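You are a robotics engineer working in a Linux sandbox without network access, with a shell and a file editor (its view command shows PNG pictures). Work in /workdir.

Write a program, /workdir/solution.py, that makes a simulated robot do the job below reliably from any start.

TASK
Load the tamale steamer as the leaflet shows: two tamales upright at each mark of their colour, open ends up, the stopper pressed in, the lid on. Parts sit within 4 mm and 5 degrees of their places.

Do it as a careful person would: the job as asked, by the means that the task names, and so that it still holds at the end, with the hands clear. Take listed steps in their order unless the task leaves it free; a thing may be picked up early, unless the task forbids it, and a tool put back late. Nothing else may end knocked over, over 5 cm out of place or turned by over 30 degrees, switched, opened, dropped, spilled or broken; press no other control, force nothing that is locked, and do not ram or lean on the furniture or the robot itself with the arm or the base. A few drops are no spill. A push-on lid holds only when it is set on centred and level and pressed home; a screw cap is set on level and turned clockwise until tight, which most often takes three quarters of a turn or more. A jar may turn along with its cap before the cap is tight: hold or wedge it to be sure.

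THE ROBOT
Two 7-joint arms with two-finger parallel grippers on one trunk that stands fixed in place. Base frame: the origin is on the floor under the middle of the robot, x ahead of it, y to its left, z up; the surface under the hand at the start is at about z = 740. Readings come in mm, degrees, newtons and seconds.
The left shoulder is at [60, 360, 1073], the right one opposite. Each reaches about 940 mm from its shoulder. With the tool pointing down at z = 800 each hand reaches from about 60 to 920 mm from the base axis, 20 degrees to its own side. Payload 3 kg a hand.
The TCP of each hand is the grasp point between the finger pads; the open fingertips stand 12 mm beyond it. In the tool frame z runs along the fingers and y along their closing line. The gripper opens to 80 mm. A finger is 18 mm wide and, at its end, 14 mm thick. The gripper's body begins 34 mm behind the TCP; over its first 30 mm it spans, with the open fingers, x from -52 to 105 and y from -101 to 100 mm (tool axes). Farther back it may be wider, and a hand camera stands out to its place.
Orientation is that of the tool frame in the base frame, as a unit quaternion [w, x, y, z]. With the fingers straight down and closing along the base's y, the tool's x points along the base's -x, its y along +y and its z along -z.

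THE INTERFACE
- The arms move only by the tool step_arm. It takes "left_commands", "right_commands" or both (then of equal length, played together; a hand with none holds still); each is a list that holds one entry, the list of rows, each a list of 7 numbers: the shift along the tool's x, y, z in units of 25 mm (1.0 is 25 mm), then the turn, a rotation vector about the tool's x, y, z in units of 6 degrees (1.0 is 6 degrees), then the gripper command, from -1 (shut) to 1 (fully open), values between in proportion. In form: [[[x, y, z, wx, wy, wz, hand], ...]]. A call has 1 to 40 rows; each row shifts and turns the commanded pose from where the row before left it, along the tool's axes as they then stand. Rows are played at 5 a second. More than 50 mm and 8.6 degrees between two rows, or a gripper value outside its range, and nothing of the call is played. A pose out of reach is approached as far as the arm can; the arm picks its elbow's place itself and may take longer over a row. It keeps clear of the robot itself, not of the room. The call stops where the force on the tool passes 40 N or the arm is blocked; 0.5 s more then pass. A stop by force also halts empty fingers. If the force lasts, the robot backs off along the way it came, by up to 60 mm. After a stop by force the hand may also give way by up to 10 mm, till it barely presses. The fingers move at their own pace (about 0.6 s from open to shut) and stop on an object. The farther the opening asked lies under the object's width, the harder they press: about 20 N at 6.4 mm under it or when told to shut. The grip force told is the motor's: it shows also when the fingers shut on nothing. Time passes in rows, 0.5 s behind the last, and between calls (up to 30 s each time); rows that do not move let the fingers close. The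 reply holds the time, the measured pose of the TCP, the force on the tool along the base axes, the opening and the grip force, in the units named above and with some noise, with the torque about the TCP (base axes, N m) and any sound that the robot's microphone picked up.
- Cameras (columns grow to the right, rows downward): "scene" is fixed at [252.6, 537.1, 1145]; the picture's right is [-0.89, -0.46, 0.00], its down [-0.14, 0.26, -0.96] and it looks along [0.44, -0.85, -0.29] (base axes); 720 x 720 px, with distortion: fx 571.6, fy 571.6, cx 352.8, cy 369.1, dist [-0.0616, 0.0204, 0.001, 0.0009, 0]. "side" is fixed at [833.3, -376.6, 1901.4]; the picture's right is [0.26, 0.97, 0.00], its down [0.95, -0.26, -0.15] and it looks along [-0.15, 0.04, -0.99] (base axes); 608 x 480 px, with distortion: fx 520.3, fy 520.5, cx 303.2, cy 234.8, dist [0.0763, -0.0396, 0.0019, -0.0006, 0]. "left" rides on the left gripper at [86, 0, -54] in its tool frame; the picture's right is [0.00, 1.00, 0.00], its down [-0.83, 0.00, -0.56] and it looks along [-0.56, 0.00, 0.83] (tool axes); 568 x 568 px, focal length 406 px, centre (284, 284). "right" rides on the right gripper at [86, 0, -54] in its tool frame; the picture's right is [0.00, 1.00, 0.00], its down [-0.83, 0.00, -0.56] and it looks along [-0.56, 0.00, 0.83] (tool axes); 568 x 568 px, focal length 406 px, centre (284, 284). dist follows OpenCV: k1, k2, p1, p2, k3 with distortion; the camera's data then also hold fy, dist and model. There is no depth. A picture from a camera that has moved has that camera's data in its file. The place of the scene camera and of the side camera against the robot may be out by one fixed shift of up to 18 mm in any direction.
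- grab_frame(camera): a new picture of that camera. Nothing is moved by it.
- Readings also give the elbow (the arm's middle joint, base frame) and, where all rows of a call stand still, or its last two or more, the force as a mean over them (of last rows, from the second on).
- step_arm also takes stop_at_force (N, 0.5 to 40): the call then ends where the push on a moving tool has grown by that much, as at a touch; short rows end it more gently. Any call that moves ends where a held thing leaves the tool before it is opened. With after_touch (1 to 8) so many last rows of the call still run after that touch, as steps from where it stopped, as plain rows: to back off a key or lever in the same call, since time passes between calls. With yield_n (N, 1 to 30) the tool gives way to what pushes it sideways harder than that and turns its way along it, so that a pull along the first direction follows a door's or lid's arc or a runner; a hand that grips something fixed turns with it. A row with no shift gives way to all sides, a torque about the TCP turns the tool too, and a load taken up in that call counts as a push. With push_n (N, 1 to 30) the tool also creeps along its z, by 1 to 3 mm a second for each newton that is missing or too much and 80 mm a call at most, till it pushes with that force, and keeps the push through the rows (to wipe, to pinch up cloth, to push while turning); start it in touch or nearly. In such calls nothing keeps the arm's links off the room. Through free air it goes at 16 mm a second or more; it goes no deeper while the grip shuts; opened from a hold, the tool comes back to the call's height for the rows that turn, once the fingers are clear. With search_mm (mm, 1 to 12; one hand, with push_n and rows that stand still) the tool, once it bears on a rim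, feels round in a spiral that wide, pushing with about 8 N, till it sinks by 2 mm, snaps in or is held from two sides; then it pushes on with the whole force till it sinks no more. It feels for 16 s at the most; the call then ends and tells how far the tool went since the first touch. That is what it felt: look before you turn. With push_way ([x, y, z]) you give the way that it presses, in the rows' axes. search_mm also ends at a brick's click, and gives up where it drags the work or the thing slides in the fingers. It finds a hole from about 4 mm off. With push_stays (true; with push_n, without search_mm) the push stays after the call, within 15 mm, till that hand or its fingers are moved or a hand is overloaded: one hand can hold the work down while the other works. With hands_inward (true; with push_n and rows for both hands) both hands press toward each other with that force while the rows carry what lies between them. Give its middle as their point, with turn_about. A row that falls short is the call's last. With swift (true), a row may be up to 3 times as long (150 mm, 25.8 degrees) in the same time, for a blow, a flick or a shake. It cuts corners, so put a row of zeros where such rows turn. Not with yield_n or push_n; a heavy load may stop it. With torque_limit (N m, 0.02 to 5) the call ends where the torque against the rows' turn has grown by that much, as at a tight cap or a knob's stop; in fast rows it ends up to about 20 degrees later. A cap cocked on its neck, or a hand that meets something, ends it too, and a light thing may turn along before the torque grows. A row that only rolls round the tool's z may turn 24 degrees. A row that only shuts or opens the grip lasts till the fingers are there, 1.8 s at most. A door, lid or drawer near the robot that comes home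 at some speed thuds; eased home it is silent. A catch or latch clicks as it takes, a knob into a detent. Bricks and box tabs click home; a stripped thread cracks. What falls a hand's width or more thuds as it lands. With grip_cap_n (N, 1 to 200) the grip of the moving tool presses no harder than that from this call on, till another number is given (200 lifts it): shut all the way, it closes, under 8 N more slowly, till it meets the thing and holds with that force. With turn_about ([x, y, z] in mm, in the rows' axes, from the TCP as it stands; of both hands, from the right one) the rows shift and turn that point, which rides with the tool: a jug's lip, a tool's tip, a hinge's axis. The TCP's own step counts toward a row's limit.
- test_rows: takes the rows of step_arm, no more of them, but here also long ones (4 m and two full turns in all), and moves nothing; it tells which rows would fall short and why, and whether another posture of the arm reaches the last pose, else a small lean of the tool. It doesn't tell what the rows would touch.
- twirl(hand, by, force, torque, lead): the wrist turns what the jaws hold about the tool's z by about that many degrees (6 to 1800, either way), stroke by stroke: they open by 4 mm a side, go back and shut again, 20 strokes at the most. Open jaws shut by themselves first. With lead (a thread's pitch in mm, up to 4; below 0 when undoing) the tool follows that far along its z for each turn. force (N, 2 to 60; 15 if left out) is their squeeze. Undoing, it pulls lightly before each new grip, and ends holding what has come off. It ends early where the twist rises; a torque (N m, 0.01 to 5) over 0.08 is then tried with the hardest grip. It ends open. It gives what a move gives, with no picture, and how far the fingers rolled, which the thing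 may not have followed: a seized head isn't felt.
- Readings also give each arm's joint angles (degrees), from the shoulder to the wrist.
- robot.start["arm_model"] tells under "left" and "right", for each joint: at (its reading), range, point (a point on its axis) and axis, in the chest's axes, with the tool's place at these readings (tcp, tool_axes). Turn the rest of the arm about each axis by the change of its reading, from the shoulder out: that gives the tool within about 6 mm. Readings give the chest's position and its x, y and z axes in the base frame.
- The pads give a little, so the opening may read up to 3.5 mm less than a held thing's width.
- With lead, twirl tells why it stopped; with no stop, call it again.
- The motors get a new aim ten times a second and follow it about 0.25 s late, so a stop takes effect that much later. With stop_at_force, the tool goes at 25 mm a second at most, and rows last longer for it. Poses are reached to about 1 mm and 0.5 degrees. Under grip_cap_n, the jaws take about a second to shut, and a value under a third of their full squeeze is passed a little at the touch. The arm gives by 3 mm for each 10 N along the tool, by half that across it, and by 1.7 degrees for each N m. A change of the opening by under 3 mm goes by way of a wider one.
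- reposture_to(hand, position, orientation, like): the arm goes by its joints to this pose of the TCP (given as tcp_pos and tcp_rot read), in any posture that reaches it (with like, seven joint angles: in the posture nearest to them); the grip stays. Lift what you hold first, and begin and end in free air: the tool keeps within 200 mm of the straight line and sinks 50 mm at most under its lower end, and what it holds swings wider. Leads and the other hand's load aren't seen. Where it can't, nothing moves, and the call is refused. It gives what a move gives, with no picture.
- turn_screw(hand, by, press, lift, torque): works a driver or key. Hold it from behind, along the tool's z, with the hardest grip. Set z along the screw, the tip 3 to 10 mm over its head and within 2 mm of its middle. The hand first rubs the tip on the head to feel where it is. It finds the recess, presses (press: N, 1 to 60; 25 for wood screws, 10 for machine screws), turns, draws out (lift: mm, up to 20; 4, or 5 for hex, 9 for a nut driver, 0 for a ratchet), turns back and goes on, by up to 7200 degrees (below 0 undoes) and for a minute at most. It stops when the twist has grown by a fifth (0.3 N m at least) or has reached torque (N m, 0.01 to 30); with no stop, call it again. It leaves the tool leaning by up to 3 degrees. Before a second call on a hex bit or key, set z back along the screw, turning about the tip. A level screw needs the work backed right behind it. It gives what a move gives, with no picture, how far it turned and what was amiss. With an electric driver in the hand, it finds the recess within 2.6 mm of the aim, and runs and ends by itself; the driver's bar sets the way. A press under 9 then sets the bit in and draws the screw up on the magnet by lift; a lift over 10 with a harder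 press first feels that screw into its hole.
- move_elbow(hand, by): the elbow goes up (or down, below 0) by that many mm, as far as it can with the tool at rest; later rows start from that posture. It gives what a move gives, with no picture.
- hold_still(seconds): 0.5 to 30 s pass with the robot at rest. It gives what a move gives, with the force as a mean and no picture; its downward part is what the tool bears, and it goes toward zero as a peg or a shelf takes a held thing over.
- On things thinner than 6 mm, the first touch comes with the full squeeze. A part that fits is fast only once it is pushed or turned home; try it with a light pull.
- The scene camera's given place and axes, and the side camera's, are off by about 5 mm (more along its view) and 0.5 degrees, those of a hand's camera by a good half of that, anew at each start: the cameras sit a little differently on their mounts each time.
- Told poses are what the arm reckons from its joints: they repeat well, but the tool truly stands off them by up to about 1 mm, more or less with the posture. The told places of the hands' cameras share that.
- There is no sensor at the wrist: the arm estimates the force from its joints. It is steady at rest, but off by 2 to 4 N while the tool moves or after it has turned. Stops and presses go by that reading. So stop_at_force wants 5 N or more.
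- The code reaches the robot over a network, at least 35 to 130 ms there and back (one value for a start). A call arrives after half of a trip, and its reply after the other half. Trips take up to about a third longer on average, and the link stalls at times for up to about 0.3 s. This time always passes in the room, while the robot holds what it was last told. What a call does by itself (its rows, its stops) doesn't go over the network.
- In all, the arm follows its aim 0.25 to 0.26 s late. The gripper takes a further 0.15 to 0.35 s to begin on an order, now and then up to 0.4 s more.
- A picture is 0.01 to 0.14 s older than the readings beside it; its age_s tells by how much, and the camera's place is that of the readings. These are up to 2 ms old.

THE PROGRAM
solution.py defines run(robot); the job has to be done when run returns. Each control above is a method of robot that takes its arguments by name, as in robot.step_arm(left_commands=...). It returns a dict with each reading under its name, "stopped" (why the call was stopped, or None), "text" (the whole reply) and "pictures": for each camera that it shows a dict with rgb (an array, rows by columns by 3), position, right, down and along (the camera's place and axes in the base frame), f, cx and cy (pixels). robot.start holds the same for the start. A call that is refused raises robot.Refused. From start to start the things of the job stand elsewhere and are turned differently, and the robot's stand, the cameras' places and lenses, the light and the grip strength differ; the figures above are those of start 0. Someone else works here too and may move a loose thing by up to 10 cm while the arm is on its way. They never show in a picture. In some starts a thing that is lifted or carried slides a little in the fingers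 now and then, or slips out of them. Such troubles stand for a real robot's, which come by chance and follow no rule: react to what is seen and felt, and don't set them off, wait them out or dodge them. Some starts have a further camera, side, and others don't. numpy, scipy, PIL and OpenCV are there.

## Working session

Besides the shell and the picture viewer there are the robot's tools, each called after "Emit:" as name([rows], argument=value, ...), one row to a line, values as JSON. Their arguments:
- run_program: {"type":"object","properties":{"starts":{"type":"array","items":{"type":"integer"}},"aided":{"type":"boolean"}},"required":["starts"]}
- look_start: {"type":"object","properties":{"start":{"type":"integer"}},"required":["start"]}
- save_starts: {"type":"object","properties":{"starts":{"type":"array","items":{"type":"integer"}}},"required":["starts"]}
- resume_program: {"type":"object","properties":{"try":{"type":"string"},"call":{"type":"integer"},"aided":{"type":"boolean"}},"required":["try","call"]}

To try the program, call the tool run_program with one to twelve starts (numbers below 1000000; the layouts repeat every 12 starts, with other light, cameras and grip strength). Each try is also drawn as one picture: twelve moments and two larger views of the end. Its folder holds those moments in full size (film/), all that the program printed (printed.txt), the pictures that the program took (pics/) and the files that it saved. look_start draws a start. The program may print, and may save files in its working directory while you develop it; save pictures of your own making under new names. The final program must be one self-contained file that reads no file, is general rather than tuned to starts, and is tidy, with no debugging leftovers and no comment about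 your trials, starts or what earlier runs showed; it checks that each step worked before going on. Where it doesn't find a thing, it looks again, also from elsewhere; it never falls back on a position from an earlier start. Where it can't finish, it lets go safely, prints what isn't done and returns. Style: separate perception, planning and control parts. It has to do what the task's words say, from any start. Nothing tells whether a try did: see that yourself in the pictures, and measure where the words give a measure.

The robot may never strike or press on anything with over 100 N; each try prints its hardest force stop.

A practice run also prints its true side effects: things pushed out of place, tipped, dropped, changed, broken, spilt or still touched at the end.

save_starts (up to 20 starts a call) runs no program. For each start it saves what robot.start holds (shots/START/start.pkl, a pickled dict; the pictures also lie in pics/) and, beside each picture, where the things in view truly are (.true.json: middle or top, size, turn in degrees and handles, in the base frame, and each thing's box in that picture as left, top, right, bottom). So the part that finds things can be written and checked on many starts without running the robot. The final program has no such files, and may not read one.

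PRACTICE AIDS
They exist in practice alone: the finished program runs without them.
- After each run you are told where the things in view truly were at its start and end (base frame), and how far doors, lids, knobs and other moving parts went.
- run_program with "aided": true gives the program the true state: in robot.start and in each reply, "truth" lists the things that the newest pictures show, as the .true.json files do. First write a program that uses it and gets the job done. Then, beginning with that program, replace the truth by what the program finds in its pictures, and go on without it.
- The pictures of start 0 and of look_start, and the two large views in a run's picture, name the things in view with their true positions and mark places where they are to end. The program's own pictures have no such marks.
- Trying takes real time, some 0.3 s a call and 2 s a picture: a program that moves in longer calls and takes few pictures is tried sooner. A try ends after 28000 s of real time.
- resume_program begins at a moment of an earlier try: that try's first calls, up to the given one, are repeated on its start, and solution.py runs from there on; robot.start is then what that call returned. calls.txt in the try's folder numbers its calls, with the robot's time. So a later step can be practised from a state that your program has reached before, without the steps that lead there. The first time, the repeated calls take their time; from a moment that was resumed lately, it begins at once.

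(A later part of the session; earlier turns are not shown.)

```bash
cd /workdir; cat src/10_geometry.py src/20_parts.py src/30_view.py
```

```text
"""Loads a tamale steamer with a two-armed robot, guided by its hand cameras.

Parts of this file: geometry, the parts' dimensions, perception, planning, control, the job.
Lengths are in mm and angles in degrees; poses are in the robot's base frame.
"""
from collections import namedtuple
from contextlib import suppress
from copy import copy
from functools import partial
from itertools import chain, combinations, islice, product

import cv2
import numpy as np
from scipy import ndimage
from scipy.spatial.transform import Rotation

# ======================================================================================
# Geometry
# ======================================================================================

X, Y, Z = np.eye(3)
DOWN = np.diag([-1.0, 1.0, -1.0])


def vec(*values):
    return np.array(values, float)


def norm(v):
    return float(np.linalg.norm(v))


def unit(v):
    return v / max(norm(v), 1e-9)


def turn(rotation_vector):
    return Rotation.from_rotvec(np.radians(rotation_vector)).as_matrix()


def turn_vector(matrix):
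    return np.degrees(Rotation.from_matrix(matrix).as_rotvec())


def wrap(angle, period=360.0):
    return (angle + period / 2) % period - period / 2


def bearing(v):
    return float(np.degrees(np.arctan2(v[1], v[0])))


def heading(angle):
    return turn(Z * angle)[:, 0]


def at_height(point, z):
    return vec(point[0], point[1], z)


def apart(a, b):
    """Horizontal distance between two points."""
    return float(np.hypot(a[0] - b[0], a[1] - b[1]))


def tool_axes(yaw, pitch=0.0):
    """Fingers down with the camera facing along yaw; pitch tilts the fingers that way."""
    return turn(Z * yaw) @ turn(Y * -pitch) @ DOWN


class Pose:
    """A position p and an orientation R."""

    def __init__(self, p, R=np.eye(3)):
        self.p, self.R = np.array(p, float), np.array(R, float)

    def __mul__(self, other):
        return Pose(self.apply(other.p), self.R @ other.R)

    def __add__(self, shift):
        return Pose(self.p + shift, self.R)

    def __sub__(self, shift):
        return Pose(self.p - shift, self.R)

    def inverse(self):
        return Pose(-self.R.T @ self.p, self.R.T)

    def apply(self, points):
        return np.asarray(points, float) @ self.R.T + self.p

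    def at_height(self, z):
        return Pose(at_height(self.p, z), self.R)

    def turned(self, rotation_vector):
        """The pose turned about its own axes."""
        return Pose(self.p, self.R @ turn(rotation_vector))

    @property
    def yaw(self):
        return bearing(self.R[:, 0])

    @property
    def tilt(self):
        return float(np.degrees(np.arccos(np.clip(self.R[2, 2], -1, 1))))


def upright(position, yaw=0.0):
    return Pose(position, turn(Z * yaw))


def alike(a, b, distance, angle):
    """Whether two poses lie within this distance and angle of each other."""
    return norm(a.p - b.p) < distance and norm(turn_vector(a.R.T @ b.R)) < angle


def past_corner(a, b):
    """Signed distance from a corner, given how far a point is beyond each of its two sides."""
    return np.hypot(np.maximum(a, 0), np.maximum(b, 0)) + np.minimum(np.maximum(a, b), 0)


def ring(radius, z=0.0, count=72):
    angles = np.linspace(0, 2 * np.pi, count, endpoint=False)
    return np.stack([radius * np.cos(angles), radius * np.sin(angles), np.full(count, z)], 1)


def box(xs, ys, zs):
    return np.array(list(product(xs, ys, zs)), float)


# ======================================================================================
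# Dimensions of the hands and of the steamer's parts
# ======================================================================================

# A Piece is a convex body whose silhouette shows as an edge. contrast: how its inside differs
# from its surroundings; hides: it covers the pieces after it; faces: it lies on the outside (1)
# or the inside (-1) of a wall round the part's z axis; colour: the colour within the edge.
Piece = namedtuple("Piece", "corners contrast hides faces colour", defaults=(None, False, 0, None))
# A Solid is a box that the hands must keep clear of; round is the radius of its upright edges.
Solid = namedtuple("Solid", "centre half round bore", defaults=(0.0, 0.0))
# A Part's shape is a list of Pieces; top is what shows of it in the pot, if that differs.
Part = namedtuple("Part", "name kind colour shape solids top", defaults=(None,))
DARKER, BRIGHTER, REDDER, BLUER = -X, X, Y, Z

TABLE = 740.0
CAMERA = vec(86, 0, -54)
PAD = np.array([[7.0, -0.4, 9.8], [7.7, 9.7, 9.4], [8.9, 9.2, -5.5], [-9.0, 8.1, -6.5],
                [-9.2, 0.0, -6.1], [-8.5, 0.0, 10.4]])
FINGER_HULLS = [box((-10, 9), (-0.7, 15), (-7, 10.5)),
                np.vstack([box((-10, 10), (7, 15), (-5,)), box((-12, 12), (13, 30), (-36,))])]
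FINGER = np.vstack([box((-8, 0, 8), (0, 13.5), (12, 2, -6)), box((-10, 10), (24,), (-20,))])
PALM = np.vstack([box((-20, 20), np.linspace(-102, 102, 13), (-37,)),
                  box((-30, 30), np.linspace(-104, 104, 13), (-65, -100)),
                  box((-52,), (-18, 0, 18), (-42, -80)),
                  box((75, 102), (-20, 0, 20), (-46,)), box((114,), (-20, 0, 20), (-64,))])


def on_both_fingers(corners, gap):
    return [(corners + Y * gap / 2) * vec(1, side, 1) for side in (-1, 1)]


def lathe(*profile):
    return np.vstack([ring(radius, z) for radius, z in profile])


def cylinder(radius, bottom, top, x=0.0, bore=0.0):
    half = vec(radius, radius, (top - bottom) / 2)
    return Solid(vec(x, 0, bottom + half[2]), half, radius, bore)


def make_tamale(name, colour, roundness, mouth, filling):
    """Origin in the middle, x across the broad side, z toward the open end."""
    def oval(width, depth, z):
        circle = ring(1.0, count=36)
        return np.sign(circle) * abs(circle) ** roundness * vec(width, depth, 0) + Z * z

    husk = np.vstack([oval(17.7, 13.1, -52), oval(20.0, 15.5, -49), oval(20.3, 15.8, -35),
                      oval(20.3, 15.8, 15), oval(20.1, 15.5, 35), oval(18.7, 14.3, 50)])
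    shape = [Piece(oval(20.1, 15.5, -9.2), faces=1), Piece(oval(20.1, 15.5, -2.5), faces=1),
             Piece(husk, colour=colour)]
    top = [Piece(oval(*mouth), filling), Piece(husk)]
    return Part(name, "tamale", colour, shape, [Solid(Z * 0, vec(20.5, 15.5, 52), 10)], top)


def make_divider(name, colour, half_length):
    """Origin in the middle, x along the plate, z toward its top edge."""
    plate = np.vstack([box(np.linspace(-half_length, half_length, 13), (-1, 1), (-34, 40)),
                       box((3 - half_length, half_length - 3), (-1, 1), (-40,))])
    shape = [Piece(box((-11, 11), (0,), (-41, -11)), hides=True), Piece(plate)]
    return Part(name, "divider", colour, shape, [Solid(np.zeros(3), vec(half_length, 1, 40))])


# The pot's origin is under the middle of its floor; its filler lies along -x.
POT_HEIGHT, POT_BORE, RACK_TOP, MARK_HEIGHT = 160.0, 97.2, 36.0, 145.0
FILLER_TOP = vec(-126, 0, 50)
DIAGONALS = (45, 135, 225, 315)
MARK = np.array([heading(angle) * 96.8 + Z * z for angle in (-11.9, 11.9) for z in (136.2, 153.4)])
POT_RIM = [Piece(ring(POT_BORE, POT_HEIGHT), DARKER), Piece(ring(103.9, POT_HEIGHT))]
POT_MARKS = [Piece(MARK @ turn(Z * angle).T, -BLUER, faces=-1) for angle in DIAGONALS]
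POT_FILLER = [Piece(ring(10.3) + FILLER_TOP, DARKER), Piece(ring(13.7) + FILLER_TOP, BLUER)]
POT_FLOOR = [Piece(ring(97.4, 4), BRIGHTER)]

POT = Part("pot", "pot", "steel", POT_RIM + POT_MARKS,
           [cylinder(104, 0, POT_HEIGHT, bore=POT_BORE), cylinder(14, 0, 66, FILLER_TOP[0]),
            Solid(Z * 140, vec(32, 131, 6))])
STOPPER = Part("stopper", "stopper", "red",
               [Piece(lathe((13.3, -1.7), (13.3, 13.7)), REDDER, True),
                Piece(lathe((8.9, -14), (9.85, -11), (9.85, 0)), REDDER)],
               [cylinder(13.3, -14, 14)])
# The origins of the rack and the lid are under their middles.
RACK = Part("rack", "disc", "steel",
            [Piece(lathe((7.9, 32), (7.9, 56.4), (6.4, 57.9)), DARKER, True),
             Piece(lathe((86.7, 30.5), (86.7, 32)))],
            [cylinder(87, 0, 32), cylinder(8, 32, 58)])
LID = Part("lid", "disc", "steel",
           [Piece(lathe((13.6, 28.6), (16.1, 40.3), (14.1, 52)), DARKER, True),
            Piece(ring(93.6, 12), faces=1), Piece(ring(103.9, 12))],
           [cylinder(104, 0, 14), cylinder(70, 14, 29), cylinder(16, 29, 52)])
WIDE_DIVIDER = make_divider("wide divider", None, 96.0)
NARROW_DIVIDER = make_divider("narrow divider", "blue", 92.5)
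GREEN_TAMALE = make_tamale("banana leaf tamale", "green", 0.65, (16.6, 13.1, 47.5), REDDER)
CORN_TAMALE = make_tamale("corn husk tamale", "warm", 0.8, (18.8, 14.6, 51), BRIGHTER)
TAMALE_BAND = -5.8

# The dividers wait side by side in a holder; the tamales lie on a tray in front of the leaflet.
HOLDER_LEVEL, HOLDER_SPACING, TRAY_FLOOR, TRAY_RIM = 48.0, 48.0, 4.0, 12.0
HOLDER_SLOT = box((-82, 82), (-6, 6), (-46, -24))
HOLDER = Part("holder", "fixture", None, [], [Solid(Z * 11, vec(80, 36, 11))])
LEAFLET = Part("leaflet", "fixture", None, [], [Solid(vec(20, 0, 150), vec(20, 260, 150))])

# Where the leaflet puts the parts, in the pot's frame.
SEATS = {STOPPER.name: Pose(FILLER_TOP + Z * 1.8), RACK.name: Pose(Z * 4),
         WIDE_DIVIDER.name: upright(Z * (RACK_TOP + 40), 90),
         NARROW_DIVIDER.name: upright(Z * (RACK_TOP + 40), 0), LID.name: Pose(Z * 151)}
TAMALE_SEAT = vec(58.2, 22.2, RACK_TOP + 52)


# ======================================================================================
# Perception: pictures and outline fitting
# ======================================================================================

# Changes of log R, G, B as changes of brightness, redness and blueness.
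OPPONENT = np.array([[0.3, 0.5, 0.2], [2.5, -2.5, 0.0], [0.0, -1.8, 1.8]])
MOUNT_SPREAD = vec(3, 3, 3, 0.35, 0.35, 0.35)
ON_SURFACE = vec(30, 30, 0, 0, 0, 30)
ROUND_ON_SURFACE = vec(30, 30, 0, 0, 0, 0)

Camera = namedtuple("Camera", "on_hand tint mount")
Fit = namedtuple("Fit", "pose support seen")


def log_colours(rgb):
    """Log brightness, redness and blueness of a picture."""
    logs = np.log(cv2.GaussianBlur(rgb.astype(np.float32), (0, 0), 1.0) + 6)
    return logs[..., 1], logs[..., 0] - logs[..., 1], logs[..., 2] - logs[..., 1]


def table_tint(pictures):
    """Redness and blueness of the table top, which fills most of these pictures."""
    fields = np.hstack([np.reshape(log_colours(p["rgb"])[1:], (2, -1)) for p in pictures])
    return np.median(fields[:, fields[1] < np.percentile(fields[1], 10) + 0.2], axis=1)


def name_colours(light, red, blue):
    grey = (blue > 0.2) & (blue < 0.65) & (abs(red + 0.2) < 0.22)
    green = (red + 0.55 * blue < -0.18) & (red < -0.04) & (blue < 0.4)
    return {"red": (red > 0.35) & (blue > 0.1), "green": green,
            "blue": (blue > 0.55) & (red < -0.33) & (blue - red > 1.05),
            "warm": (abs(red) < 0.3) & (blue < 0.22) & ~green,
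            "steel": grey & (light > 4.3), "black": grey & (light < 4.6)}


def camera_pose(picture):
    axes = np.stack([picture[key] for key in ("right", "down", "along")], 1)
    return Pose(picture["position"], turn(turn_vector(axes)))


class View:
    """A hand camera's picture, with its colours taken relative to the table's."""

    def __init__(self, picture, camera, tcp, gap):
        self.rgb = np.asarray(picture["rgb"], np.float32)
        self.focal, self.centre = picture["f"], vec(picture["cx"], picture["cy"]) - 0.5
        self.hand, self.gap = Pose(tcp, camera_pose(picture).R @ camera.on_hand.R.T), gap
        self.told = self.hand * camera.on_hand
        self.remount(camera.mount)
        self.light, redness, blueness = log_colours(self.rgb)
        self.redness, self.blueness = redness - camera.tint[0], blueness - camera.tint[1]
        self.colours = name_colours(self.light, self.redness, self.blueness)
        self.clear = np.zeros(self.light.shape, bool)
        self.clear[3:-3, 3:-3] = True
        self.hide_hand(self.hand, gap)
        self.horizon = np.full(self.light.shape, 1e4, np.float32)
        self.finds = {}

    def remount(self, mount):
        """Corrects the told camera pose by a shift and a turn in the camera's axes."""
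        self.mount = mount
        self.eye = self.told * Pose(mount[:3], turn(mount[3:]))

    def depth(self, points):
        return np.maximum((points - self.eye.p) @ self.eye.R[:, 2], 10.0)

    def project(self, points):
        sideways = (points - self.eye.p) @ self.eye.R[:, :2]
        return self.centre + self.focal * sideways / self.depth(points)[..., None]

    def rays(self, pixels):
        return (pixels - self.centre) / self.focal @ self.eye.R[:, :2].T + self.eye.R[:, 2]

    def on_level(self, pixels, z):
        """The points at height z that these pixels show."""
        rays = self.rays(pixels)
        return self.eye.p + rays * ((z - self.eye.p[2]) / np.minimum(rays[..., 2:], -0.01))

    def cover(self, points):
        """Mask of the pixels behind the convex hull of these points."""
        mask = np.zeros(self.light.shape, np.uint8)
        corners = np.round(self.project(points) * 8).astype(np.int32)
        return cv2.fillConvexPoly(mask, cv2.convexHull(corners), 1, shift=3) > 0

    def hide(self, points):
        self.clear = self.clear & ~self.cover(points)

    def hide_hand(self, hand, gap):
        for corners in FINGER_HULLS:
            for finger in on_both_fingers(corners, gap):
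                self.hide(hand.apply(finger))

    def hide_behind(self, distances):
        """Notes how deep each pixel sees before it meets the solids that have these distances."""
        size = len(self.light)
        ticks = np.arange(2.5, size, 6)
        rays = self.rays(np.stack(np.meshgrid(ticks, ticks), -1).reshape(-1, 2))
        depth, going = np.full(len(rays), 60.0), np.arange(len(rays))
        for _ in range(40):
            free = np.clip(distances(self.eye.p + rays[going] * depth[going, None]), 0, 1e4)
            depth[going] += free / np.linalg.norm(rays[going], axis=1)
            going = going[(free > 1.5) & (depth[going] < 900)]
        self.horizon = cv2.resize(np.float32(depth.reshape(len(ticks), -1)), (size, size),
                                  interpolation=cv2.INTER_NEAREST)

    def unmasked(self):
        """The same view with nothing hidden."""
        other = copy(self)
        other.clear = np.ones_like(self.clear)
        return other

    def without(self, points):
        """The same view, ignoring what lies behind these points' hull."""
        other = copy(self)
        other.hide(points)
        return other

    def sample(self, field, points):
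        return read(field, self.project(points))

    def mask(self, colour):
        """The pixels of a named colour."""
        return self.clear & self.colours[colour]


def read(field, pixels):
    """Values of a picture or mask at rows of pixel coordinates; zero outside it."""
    grid = np.asarray(pixels, np.float32)
    values = cv2.remap(np.asarray(field, np.float32), grid.reshape(-1, grid.shape[-2], 2), None,
                       cv2.INTER_LINEAR)
    return values.reshape(grid.shape[:-1] + field.shape[2:])


def outline(view, corners, spacing=3.0):
    """Points along the silhouette of a convex body, with outward normals in the picture."""
    pixels = view.project(corners)
    order = cv2.convexHull(pixels.astype(np.float32), returnPoints=False)[:, 0]
    order = np.append(order, order[0])
    steps = np.diff(pixels[order], axis=0)
    lengths = np.hypot(*steps.T) + 1e-9
    run = np.concatenate([[0], np.cumsum(lengths)])
    stations = np.arange(0, run[-1] * 0.9999, max(spacing, run[-1] / 400))
    side = np.searchsorted(run, stations, "right") - 1
    share = (stations - run[side]) / lengths[side]
    start, end = corners[order[side]], corners[order[side + 1]]
    share = share / (share + (1 - share) * view.depth(end) / view.depth(start))
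    normals = steps[side][:, ::-1] * vec(1, -1) / lengths[side, None]
    return start + (end - start) * share[:, None], normals


def nearest_edges(view, pixels, normals, reach, piece):
    """Offset along each normal of the clearest edge within reach, and that edge's strength."""
    offsets = np.arange(-reach - 2, reach + 2.01, 0.5)
    profiles = read(view.rgb, pixels[:, None] + normals[:, None] * offsets[:, None])
    slopes = ndimage.gaussian_filter(profiles, (1.0, 1.6, 0), order=(0, 1, 0), mode="nearest")
    slopes = 2 * slopes / (profiles.mean(1, keepdims=True) + 12) @ OPPONENT.T
    strength = np.linalg.norm(slopes, axis=2) if piece.contrast is None else -slopes @ piece.contrast
    before, here, after = strength[:, 2:-4], strength[:, 3:-3], strength[:, 4:-2]
    offsets = offsets[3:-3]
    candidates = pixels[:, None] + normals[:, None] * offsets[:, None]
    clear = read(view.clear, candidates) > 0.99
    if piece.colour:
        inside = candidates - normals[:, None] * vec(3, 7)[:, None, None, None]
        clear &= read(view.mask(piece.colour), inside).max(0) > 0.3
    peaks = np.maximum(here, 0) * ((here >= before) & (here > after) & clear)
    best = np.argmax(np.sqrt(peaks) * np.exp(-0.5 * (offsets / reach) ** 2), axis=1)
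    pick = np.arange(len(best)), best
    bend = np.minimum(before[pick] + after[pick] - 2 * here[pick], -1e-9)
    return offsets[best] + np.clip((before[pick] - after[pick]) / bend, -1, 1) / 4, peaks[pick]


def match_outline(view, shape, pose, reach):
    """Visible outline points of a shape, their normals, and their edges' offsets and strengths."""
    matches, open_to_view, total = [], view.clear.copy(), 0
    for piece in shape:
        corners = pose.apply(piece.corners)
        points, normals = outline(view, corners)
        if piece.faces:
            outward = ((points - pose.p) @ pose.R * vec(1, 1, 0)) @ pose.R.T * piece.faces
            sight = view.eye.p - points
            slant = np.linalg.norm(outward, axis=1) * np.linalg.norm(sight, axis=1)
            facing = np.sum(outward * sight, axis=1) > 0.2 * slant
            points, normals = points[facing], normals[facing]
        if len(points) == 0:
            continue
        pixels = view.project(points)
        keep = read(open_to_view, pixels) > 0.99
        in_front = read(view.horizon, pixels) + 6 > view.depth(points)
        total += np.sum((keep | (read(view.clear, pixels) < 0.99)) * np.where(in_front, 1, 0.3))
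        keep &= in_front
        if keep.any():
            edges = nearest_edges(view, pixels[keep], normals[keep], reach, piece)
            matches.append((points[keep], normals[keep], *edges))
        if piece.hides and piece is not shape[-1]:
            open_to_view &= ~view.cover(corners)
    if not matches:
        return np.zeros((0, 3)), np.zeros((0, 2)), np.zeros(0), np.zeros(0), total
    return (*map(np.concatenate, zip(*matches)), total)


def outline_equations(view, shape, pose, pivot, reach):
    """How each outline point moves with the shape's pose and with the mount, and its edge."""
    points, normals, offsets, strengths, total = match_outline(view, shape, pose, reach)
    outward = np.sum(normals * (view.project(points) - view.centre), 1, keepdims=True)
    gain = np.hstack([normals * view.focal, -outward]) @ view.eye.R.T / view.depth(points)[:, None]
    slopes = [sign * part @ frame.R for sign, frame in ((1, pivot), (-1, view.eye))
              for part in (gain, np.radians(np.cross(points - frame.p, gain)))]
    return np.hstack(slopes), offsets, strengths, np.array([total])


def fit(views, shape, guess, spread, reach=12.0, frame=None, calibrate=False):
    """Moves a shape from a guessed pose until its outline lies on the pictures' edges.

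    spread tells how far it may shift along and turn about the axes of frame (by default level
    axes through the shape). With calibrate, the camera's mount is adjusted as well, so that it
    suits both the shape and the finger pads.
    The Fit tells what share of the visible outline has an edge, and what share is visible.
    """
    frame = frame or Pose(guess.p)
    scale = np.concatenate([spread, MOUNT_SPREAD * calibrate])
    state = np.concatenate([np.zeros(6), views[0].mount / MOUNT_SPREAD * calibrate])
    pose = guess
    for width in np.maximum(reach * vec(1, 1, 0.7, 0.5, 0.3, 0.2, 0), 2.5):
        pivot = Pose(frame.apply(state[:3] * scale[:3]), frame.R)
        blocks = [outline_equations(view, shape, pose, pivot, width) for view in views]
        for view in views if calibrate else ():
            pads = [Piece(pad, DARKER) for pad in on_both_fingers(PAD, view.gap)]
            blocks.append(outline_equations(view.unmasked(), pads, view.hand, pivot, width))
            blocks[-1][0][:, :6] = 0
        slopes, offsets, strengths, totals = map(np.concatenate, zip(*blocks))
        slopes, step = slopes * scale, np.zeros(12)
        for tolerance in width * vec(0.8, 0.5, 0.4, 0.3, 0.3):
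            misfit = (offsets - slopes @ step) / tolerance
            weighted = slopes.T * np.minimum(strengths / 0.05, 1) / (1 + misfit ** 2) ** 2 / width
            step = np.linalg.solve(weighted @ slopes + np.eye(12), weighted @ offsets - state)
        state += step
        change = state * scale
        pose = frame * Pose(change[:3], turn(change[3:6])) * frame.inverse() * guess
        for view in views if calibrate else ():
            view.remount(change[6:])
    on_edge = (abs(offsets - slopes @ step) < 1.5) * np.clip(strengths / 0.02 - 0.5, 0, 1)
    return Fit(pose, on_edge.sum() / max(len(on_edge), 20), len(on_edge) / max(totals.sum(), 1))
```

```bash
cd /workdir; cat src/40_find.py
```

```text
# ======================================================================================
# Perception: finding the parts
# ======================================================================================

CELL = 2.5
TABLE_GRID = np.stack(np.meshgrid(np.arange(230, 1035, CELL), np.arange(-980, 520, CELL), [0.0],
                                  indexing="ij"), -1)[:, :, 0]
USUAL_SHARE = {"green": 0.35, "warm": 0.85, "red": 0.5, "steel": 0.55, "blue": 0.4}
ANY_POSE = vec(30, 30, 12, 15, 15, 30)


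def plan_view(view, field, z):
    """A picture's field as seen straight from above on the level z."""
    points = TABLE_GRID + Z * z
    steep = np.linalg.norm(points - view.eye.p, axis=2) < 2.6 * (view.eye.p[2] - z)
    return view.sample(field * view.clear, points) * steep


def template(radius, inner, outer):
    """Kernel giving a field's mean over one region less its mean over another."""
    x, y = np.mgrid[-radius:radius + 1:CELL, -radius:radius + 1:CELL]
    inside = inner(x, y)
    around = outer(x, y) & ~inside
    return (inside / inside.sum() - around / around.sum()).astype(np.float32)


def disc_template(radius, margin):
    return template(CELL * np.ceil((radius + margin) / CELL), lambda x, y: np.hypot(x, y) < radius,
                    lambda x, y: np.hypot(x, y) < radius + margin)


def bar_template(half_length, half_width, yaw, margin=8):
    def within(extra):
        c, s, _ = heading(yaw)
        return lambda x, y: ((abs(c * x + s * y) < half_length + extra)
                             & (abs(c * y - s * x) < half_width + extra))

    radius = CELL * np.ceil(np.hypot(half_length + margin, half_width + margin) / CELL)
    return template(radius, within(0), within(margin))


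def peaks(view, field, z, kernels, least, count, spacing=30):
    """Places on the level z where a kernel answers best, each with that kernel's index."""
    plan = plan_view(view, field, z)
    answers = np.array([cv2.filter2D(plan, -1, kernel) for kernel in kernels])
    best, places = answers.max(0), []
    while len(places) < count and best.max() > least:
        i, j = np.unravel_index(best.argmax(), best.shape)
        places.append((TABLE_GRID[i, j] + Z * z, answers[:, i, j].argmax()))
        best[np.linalg.norm(TABLE_GRID - TABLE_GRID[i, j], axis=2) < spacing] = -np.inf
    return places


def blobs(mask, least_area):
    contours = cv2.findContours(mask.astype(np.uint8), cv2.RETR_EXTERNAL, cv2.CHAIN_APPROX_NONE)[0]
    return [c[:, 0].astype(np.float32) for c in contours if cv2.contourArea(c) > least_area]


def lying(position, yaw, roll=0.0):
    """Pose with the part's z axis level and pointing along yaw."""
    return Pose(position, turn(Z * (yaw - 90)) @ turn(X * -90) @ turn(Z * roll))


def wall_colours(view, centre, angles):
    """Redness and blueness inside the pot's wall at the marks' height, and where it shows."""
    outward = np.array([heading(angle) for angle in angles])
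    points = centre + outward * POT_BORE + Z * MARK_HEIGHT
    sight = points - view.eye.p
    shows = np.sum(sight * outward, 1) > 0.2 * np.linalg.norm(sight, axis=1)
    shows &= view.sample(view.clear, points) > 0.99
    return view.sample(view.redness, points), view.sample(view.blueness, points), shows


def find_pot(view, last=None):
    """The pot's pose, from its rim, the marks in its wall and its filler."""
    if last is not None:
        found = fit([view], POT.shape, last, vec(10, 10, 0.5, 0, 0, 5), 14)
        if found.support > 0.6 and fit([view], POT_MARKS, found.pose, np.zeros(6), 0).support > 0.4:
            return found.pose
    rim = template(105, lambda x, y: abs(np.hypot(x, y) - 100.5) < 3.5,
                   lambda x, y: abs(np.hypot(x, y) - 92) < 4)
    detail = np.clip(view.light - cv2.GaussianBlur(view.light, (0, 0), 8), -0.3, 0.3)
    for place, _ in peaks(view, detail, TABLE + POT_HEIGHT, [rim], 0.1, 3):
        found = fit([view], POT_RIM, Pose(at_height(place, TABLE)), vec(10, 10, 1, 0, 0, 0), 8)
        if found.support < 0.55 or found.seen < 0.6:
            continue
        angles = np.arange(0, 360, 2.0)
        _, blueness, shows = wall_colours(view, found.pose.p, angles)
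        phase = np.sum(shows * (blueness < 0.1) * np.exp(4j * np.radians(angles - 45)))
        options = [upright(found.pose.p, np.degrees(np.angle(phase)) / 4 + 90 * k) for k in range(4)]
        if last is None:
            guess = max(options, key=lambda pose: fit([view], POT_FILLER, pose, ON_SURFACE, 5).support)
        else:
            guess = min(options, key=lambda pose: abs(wrap(pose.yaw - last.yaw)))
        return fit([view], POT.shape, guess, ON_SURFACE, 6).pose
    return None


def read_marks(views, pot):
    """The diagonals of the pot that bear green marks, and those that bear yellow ones."""
    samples = [wall_colours(view, pot.p, pot.yaw + vec(*DIAGONALS)) for view in views]
    redness, _, shows = np.array(samples).transpose(1, 0, 2)
    order = np.argsort((redness * shows).sum(0) / np.maximum(shows.sum(0), 1))
    return sorted(DIAGONALS[i] for i in order[:2]), sorted(DIAGONALS[i] for i in order[2:])


def find_tray(view):
    """The blue tray as an obstacle, with its pose."""
    for blob in blobs(view.clear & (view.blueness - view.redness > 0.8), 4000):
        border = view.on_level(blob, TABLE + TRAY_RIM)[:, :2].astype(np.float32)
        centre, size, yaw = cv2.minAreaRect(border)
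        if min(size) > 180:
            half = vec(*size, TRAY_RIM) / 2
            rims = [Solid((half - 3) * side + half * Z, np.where(side, 3, half)) for side in (X, -X, Y, -Y)]
            return Part("tray", "fixture", "blue", [], rims), upright(at_height(centre, TABLE), yaw)
    return None


def leaflet_behind(tray):
    """The pose of the leaflet, which leans back from a finger's length behind the tray."""
    ahead = tray.pose.R[0]
    extent = max(ahead @ rim.centre + abs(ahead) @ rim.half for rim in tray.part.solids)
    return Pose(tray.pose.p + X * (extent + 35), turn(Y * 20))


def likeness(part, view):
    """How much each pixel has the part's colour; corn husk is a little yellower than the table."""
    if part.colour == "warm":
        return (0.4 + np.clip(-view.redness / 0.15, -0.2, 0.8)) * view.mask("warm")
    return view.mask(part.colour) * 1.0 if part.colour else 0.4 + 0.6 * view.mask("steel")


def guess_stopper(part, view):
    for blob in blobs(view.mask("red"), 60):
        pixel, radius = cv2.minEnclosingCircle(blob)
        centre = view.on_level(vec(*pixel), TABLE + 14)
        if 11 < radius * view.depth(centre) / view.focal < 26:
            yield Pose(centre)
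            yield Pose(centre, DOWN)
            yield from (lying(centre - Z * 0.7, yaw) for yaw in range(0, 360, 45))


def guess_disc(part, view):
    rim = part.shape[-1].corners[-1]
    kernel = disc_template(norm(rim[:2]), 14)
    for place, _ in peaks(view, view.mask("steel"), TABLE + rim[2], [kernel], 0.3, 3, 80):
        yield Pose(at_height(place, TABLE))


def guess_tamale(part, view):
    field, yaws = likeness(part, view), range(0, 180, 12)
    for place, index in peaks(view, field, TABLE + 18, [bar_template(52, 20, y) for y in yaws], 0.2, 7):
        yield lying(place, yaws[index])
        yield lying(view.on_level(view.project(place), TABLE + 22), yaws[index], 90)
        middle = view.on_level(view.project(place), TABLE + 52)
        yield from (upright(middle, yaw) for yaw in (0, 60, 120))
    for place, _ in peaks(view, field, TABLE + 97, [disc_template(15, 8)], 0.25, 2):
        yield from (upright(at_height(place, TABLE + 52), yaw) for yaw in (0, 60, 120))


def guess_divider(part, view):
    """A standing divider is guessed from the top edge of the blue one, a flat one by its colour."""
    for blob in blobs(view.mask("blue"), 300):
        polygon = cv2.approxPolyDP(cv2.convexHull(blob), 2.5, True)[:, 0]
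        corners = view.on_level(polygon, TABLE + HOLDER_LEVEL + 40)
        for start, end in combinations(corners, 2):
            if abs(norm(end - start) - 185) < 25:
                blue = upright((start + end) / 2 - Z * 40, wrap(bearing(end - start), 180))
                if part is NARROW_DIVIDER:
                    yield blue
                elif refine(NARROW_DIVIDER, [view], blue)[0] > 0.6:
                    yield from (blue + blue.R[:, 1] * side * HOLDER_SPACING for side in (-1, 1))
    yaws = range(0, 180, 8)
    bars = [bar_template(94, 40, yaw, 12) for yaw in yaws]
    for place, index in peaks(view, view.blueness > 0.2, TABLE + 1, bars, 0.5, 3, 80):
        yield lying(place, yaws[index] + 90)


GUESSERS = {"stopper": guess_stopper, "disc": guess_disc, "tamale": guess_tamale,
            "divider": guess_divider}


def colour_share(views, corners, colour):
    """How much of a convex body's visible silhouette has this colour."""
    inside = np.concatenate([
        view.colours[colour][view.cover(corners) & view.clear & (view.horizon > view.depth(corners).mean())]
        for view in views])
    return inside.mean() if len(inside) else 0.0


def knob_share(part, views, pose):
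    """From 0 to 1: how plainly the knob or cap, if the part has one, shows in its colour."""
    colour = {"disc": "black", "stopper": "red"}.get(part.kind)
    return min(1.0, 2 * colour_share(views, pose.apply(part.shape[0].corners), colour)) if colour else 1.0


def band_contrast(part, view, pose, levels):
    """How much redder a tamale is at these levels along it than to either side of them."""
    toward = unit(pose.inverse().apply(view.eye.p) * vec(1, 1, 0))
    girth = part.shape[0].corners * vec(1, 1, 0)
    arcs = girth[girth @ toward > 0.7 * np.linalg.norm(girth, axis=1)] + np.reshape(levels, (-1, 1, 1)) * Z
    below, *band, above = (np.median(view.sample(view.redness, pose.apply(arcs + Z * dz)), axis=1)
                           for dz in (-8, -2, 0, 2, 8))
    return np.mean(band, axis=0) - np.maximum(below, above)


def tamale_marks(part, views, pose):
    """From 0 to 1: how plainly the tie or the filling shows where this pose puts them."""
    tie = np.mean([band_contrast(part, view, pose, TAMALE_BAND)[0] for view in views]) / 0.025
    if tie < 1 and pose.tilt < 45:
        return max(tie, fit(views, part.top[:1], pose, vec(1, 1, 1, 0, 0, 0), 3).support ** 2)
    return np.clip(tie, 0, 1)


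def shows_its_face(plate, views):
    """Seen edge on, a plate can't be told from any other straight edge."""
    return any(abs(unit(view.eye.p - plate.p) @ plate.R[:, 1]) > 0.3 for view in views)


def confidence(part, views, found):
    """From 0 to 1: how well a fitted pose explains the pictures."""
    pose = found.pose
    score = found.support * min(1.0, found.seen / (0.45 if part.kind in ("divider", "top") else 0.7))
    if part.colour:
        share = colour_share(views, pose.apply(part.shape[-1].corners), part.colour)
        score *= min(1.0, share / USUAL_SHARE[part.colour]) ** 2
    score *= knob_share(part, views, pose)
    if part.kind == "divider" and pose.tilt > 55:
        score *= found.support
    if part.kind == "tamale" and score > 0.3:
        score *= (1 + tamale_marks(part, views, pose)) / 2 * (0.9 if pose.tilt > 145 else 1)
    return float(score)


def refine(part, views, guess, reach_mm=7.0, spread=None):
    """Confidence and pose of a part near a guess, which tells how it rests."""
    if spread is None:
        spread = ON_SURFACE + 1.5 * np.eye(6)[2]
    if part.kind == "divider" and abs(guess.p[2] - TABLE - HOLDER_LEVEL) < 5:
        views = [view.without(guess.apply(HOLDER_SLOT)) for view in views]
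    reach = np.clip(reach_mm * views[0].focal / views[0].depth(guess.p), 4, 24)
    fits = [fit(views, part.shape, guess, spread, reach)]
    if part.kind == "tamale" and fits[0].support > 0.3:
        first, levels = fits[0].pose, np.arange(-24.0, 25.0)
        band = first.apply(Z * levels[band_contrast(part, views[0], first, levels).argmax()])
        for way in (first.R, first.turned(Y * 180).R):
            on_band = Pose(band - way[:, 2] * TAMALE_BAND, way)
            on_band = on_band if spread is ANY_POSE else on_band.at_height(guess.p[2])
            fits.append(fit(views, part.shape, on_band, spread, reach / 2))
    if part.kind == "divider" and guess.tilt > 10:
        fits.append(fit(views, part.shape, fits[0].pose.turned(X * 180), spread, reach / 2))
    return surest((confidence(part, views, f), f.pose) for f in fits)


def surest(finds):
    return max(finds, key=lambda pair: pair[0], default=(0.0, None))


def find_all(part, view, least=0.55):
    """Confidence and pose of each part of this kind in a picture, the surest first."""
    found = []
    for guess in GUESSERS[part.kind](part, view):
        pixel = view.project(guess.p[None])
        if not any(score > 0.75 and read(view.cover(pose.apply(part.shape[-1].corners)), pixel)[0]
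                   for score, pose in found if part.kind == "tamale"):
            found.append(refine(part, [view], guess))
    distinct = []
    for score, pose in sorted(found, key=lambda pair: -pair[0]):
        beneath = view.on_level(view.project(pose.p), TABLE)
        if score > least and all(apart(beneath, other) > 30 for _, _, other in distinct):
            distinct.append((score, pose, beneath))
    return [(score, pose) for score, pose, _ in distinct]


def as_seen_in_pot(part):
    return part._replace(kind="top", colour=None, shape=part.top)


def find_in_pot(part, views, pot, distances):
    """Confidences and poses for a tamale that stands or leans on the rack, found by its filling."""
    leans = [turn(heading(yaw) * tilt) for tilt in (12, 28) for yaw in range(0, 360, 60)] + [np.eye(3)]
    level = TABLE + RACK_TOP + 100
    for place, _ in peaks(views[0], views[0].mask("warm"), level, [disc_template(13, 9)], 0.15, 30, 20):
        if apart(place, pot.p) < POT_BORE - 10 and distances(place[None])[0] > 4:
            for lean, yaw in product(leans, (0, 60, 120)):
                guess = Pose(place, lean) * upright(Z * -49, yaw)
                if distances(guess.apply(np.outer((-40, 0), Z))).min() > 6:
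                    yield refine(as_seen_in_pot(part), views, guess, spread=vec(6, 6, 3, 6, 6, 30))


class Evidence:
    """A picture's edges and colours, laid out for rating thousands of poses of a part at once."""

    COMPASS = ring(1.0, count=16)[:, :2].astype(np.float32)

    def __init__(self, part, view):
        logs = np.log(cv2.GaussianBlur(view.rgb, (0, 0), 1.3) + 12) @ np.float32(OPPONENT.T)
        down, across = np.gradient(logs, axis=(0, 1))
        edges = np.stack([np.linalg.norm(across * c + down * s, axis=2) for c, s in self.COMPASS[:8]], -1)
        self.edges = np.clip((edges - 0.7 * np.roll(edges, 4, -1)) / 0.04 - 0.2, 0, 1)
        self.view, self.colour, self.horizon = view, likeness(part, view), view.horizon * view.clear
        self.wide_edges = self.edges

    def loosen(self, pixels):
        """Lets an edge count from this far away."""
        grown = cv2.dilate(self.edges, np.ones((2 * int(pixels / 2) + 1,) * 2, np.uint8))
        self.wide_edges = cv2.GaussianBlur(grown, (0, 0), pixels / 2)

    def cells(self, points):
        pixels = np.clip(np.rint(self.view.project(points)), 0, len(self.colour) - 1).astype(int)
        return pixels[..., 1], pixels[..., 0]

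    def shown_colour(self, points):
        """Whether each point is open to view, and how much it has the part's colour there."""
        cells = self.cells(points)
        shows = self.horizon[cells] + 6 > self.view.depth(points)
        return shows, self.colour[cells] * shows

    def rate(self, bodies):
        """How well each body, given by its corners, agrees with the picture."""
        pixels = np.float32(self.view.project(bodies))
        extreme = np.argmax(self.COMPASS @ pixels.transpose(0, 2, 1), axis=2)[..., None]
        corners, pixels = (np.take_along_axis(values, extreme, 1) for values in (bodies, pixels))
        sides, steps = (np.roll(values, -1, 1) - values for values in (corners, pixels))
        points = corners[:, :, None] + sides[:, :, None] * vec(1, 3, 5, 7)[:, None] / 8
        normal = np.rint(np.arctan2(-steps[..., :1], steps[..., 1:]) * 8 / np.pi).astype(int) % 8
        lengths = np.linalg.norm(steps, axis=2, keepdims=True) + 1e-6
        weights = self.shown_colour(points)[0] * lengths / (4 * lengths.sum(1, keepdims=True))
        on_edge = np.sum(weights * self.wide_edges[(*self.cells(points), normal)], (1, 2))
        inside = points + (bodies.mean(1)[:, None, None] - points) * vec(0.2, 0.6, 0.3, 0.5)[:, None]
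        coloured = np.sum(weights * self.colour[self.cells(inside)], (1, 2))
        return (on_edge + 0.1) * (coloured + 0.1) / (weights.sum((1, 2)) + 0.3) ** 2


def guess_any_pose(part, views, middle, radius, distances):
    """Likely poses of a part that may lie askew: random ones, of which the best are varied in turn."""
    chance, pictures = np.random.default_rng(0), [Evidence(part, view) for view in views]
    corners = part.shape[-1].corners
    corners = corners[::max(1, len(corners) // 70)]
    places = at_height(middle, TABLE + 110) + chance.uniform(-1, 1, (200000, 3)) * vec(radius, radius, 110)
    shows, colours = np.sum([picture.shown_colour(places) for picture in pictures], axis=0)
    odds = (colours / (shows + 0.5)) ** 6 * (distances(places) > -3) + 1e-9
    places = chance.choice(places, 30000, p=odds / odds.sum())
    turns = Rotation.random(len(places), chance).as_matrix()
    for scatter in (12, 10, 8, 6, 5, 4, 3, 2):
        cores = places[:, None] + 0.6 * corners[::len(corners) // 7] @ turns.transpose(0, 2, 1)
        free = np.minimum(distances(cores.reshape(-1, 3)).reshape(len(places), -1), cores[..., 2] - TABLE)
        ratings = np.exp(np.minimum(free + 2, 0).mean(1) / 2)
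        for picture in pictures:
            picture.loosen(scatter)
            for batch in np.array_split(np.arange(len(places)), len(places) // 1000 + 1):
                ratings[batch] *= picture.rate(corners @ turns[batch].transpose(0, 2, 1) + places[batch, None])
        order = np.argsort(-ratings)
        kinds = np.hstack([places / 16, abs(turns[:, :, 2]) * 3])[order].astype(int)
        best = order[np.sort(np.unique(kinds, axis=0, return_index=True)[1])[:2 * scatter ** 2]]
        leaders = [Pose(places[i], turns[i]) for i in best[:6]]
        parents = np.resize(best, 6000)
        changes = chance.normal(0, scatter / 2, (len(parents), 6))
        changes[:len(best)] = 0
        places = places[parents] + changes[:, :3]
        levers = [np.linalg.norm(np.cross(corners, axis), axis=1).max() for axis in np.eye(3)]
        turns = turns[parents] @ turn(np.degrees(changes[:, 3:] / levers))
    return leaders
```

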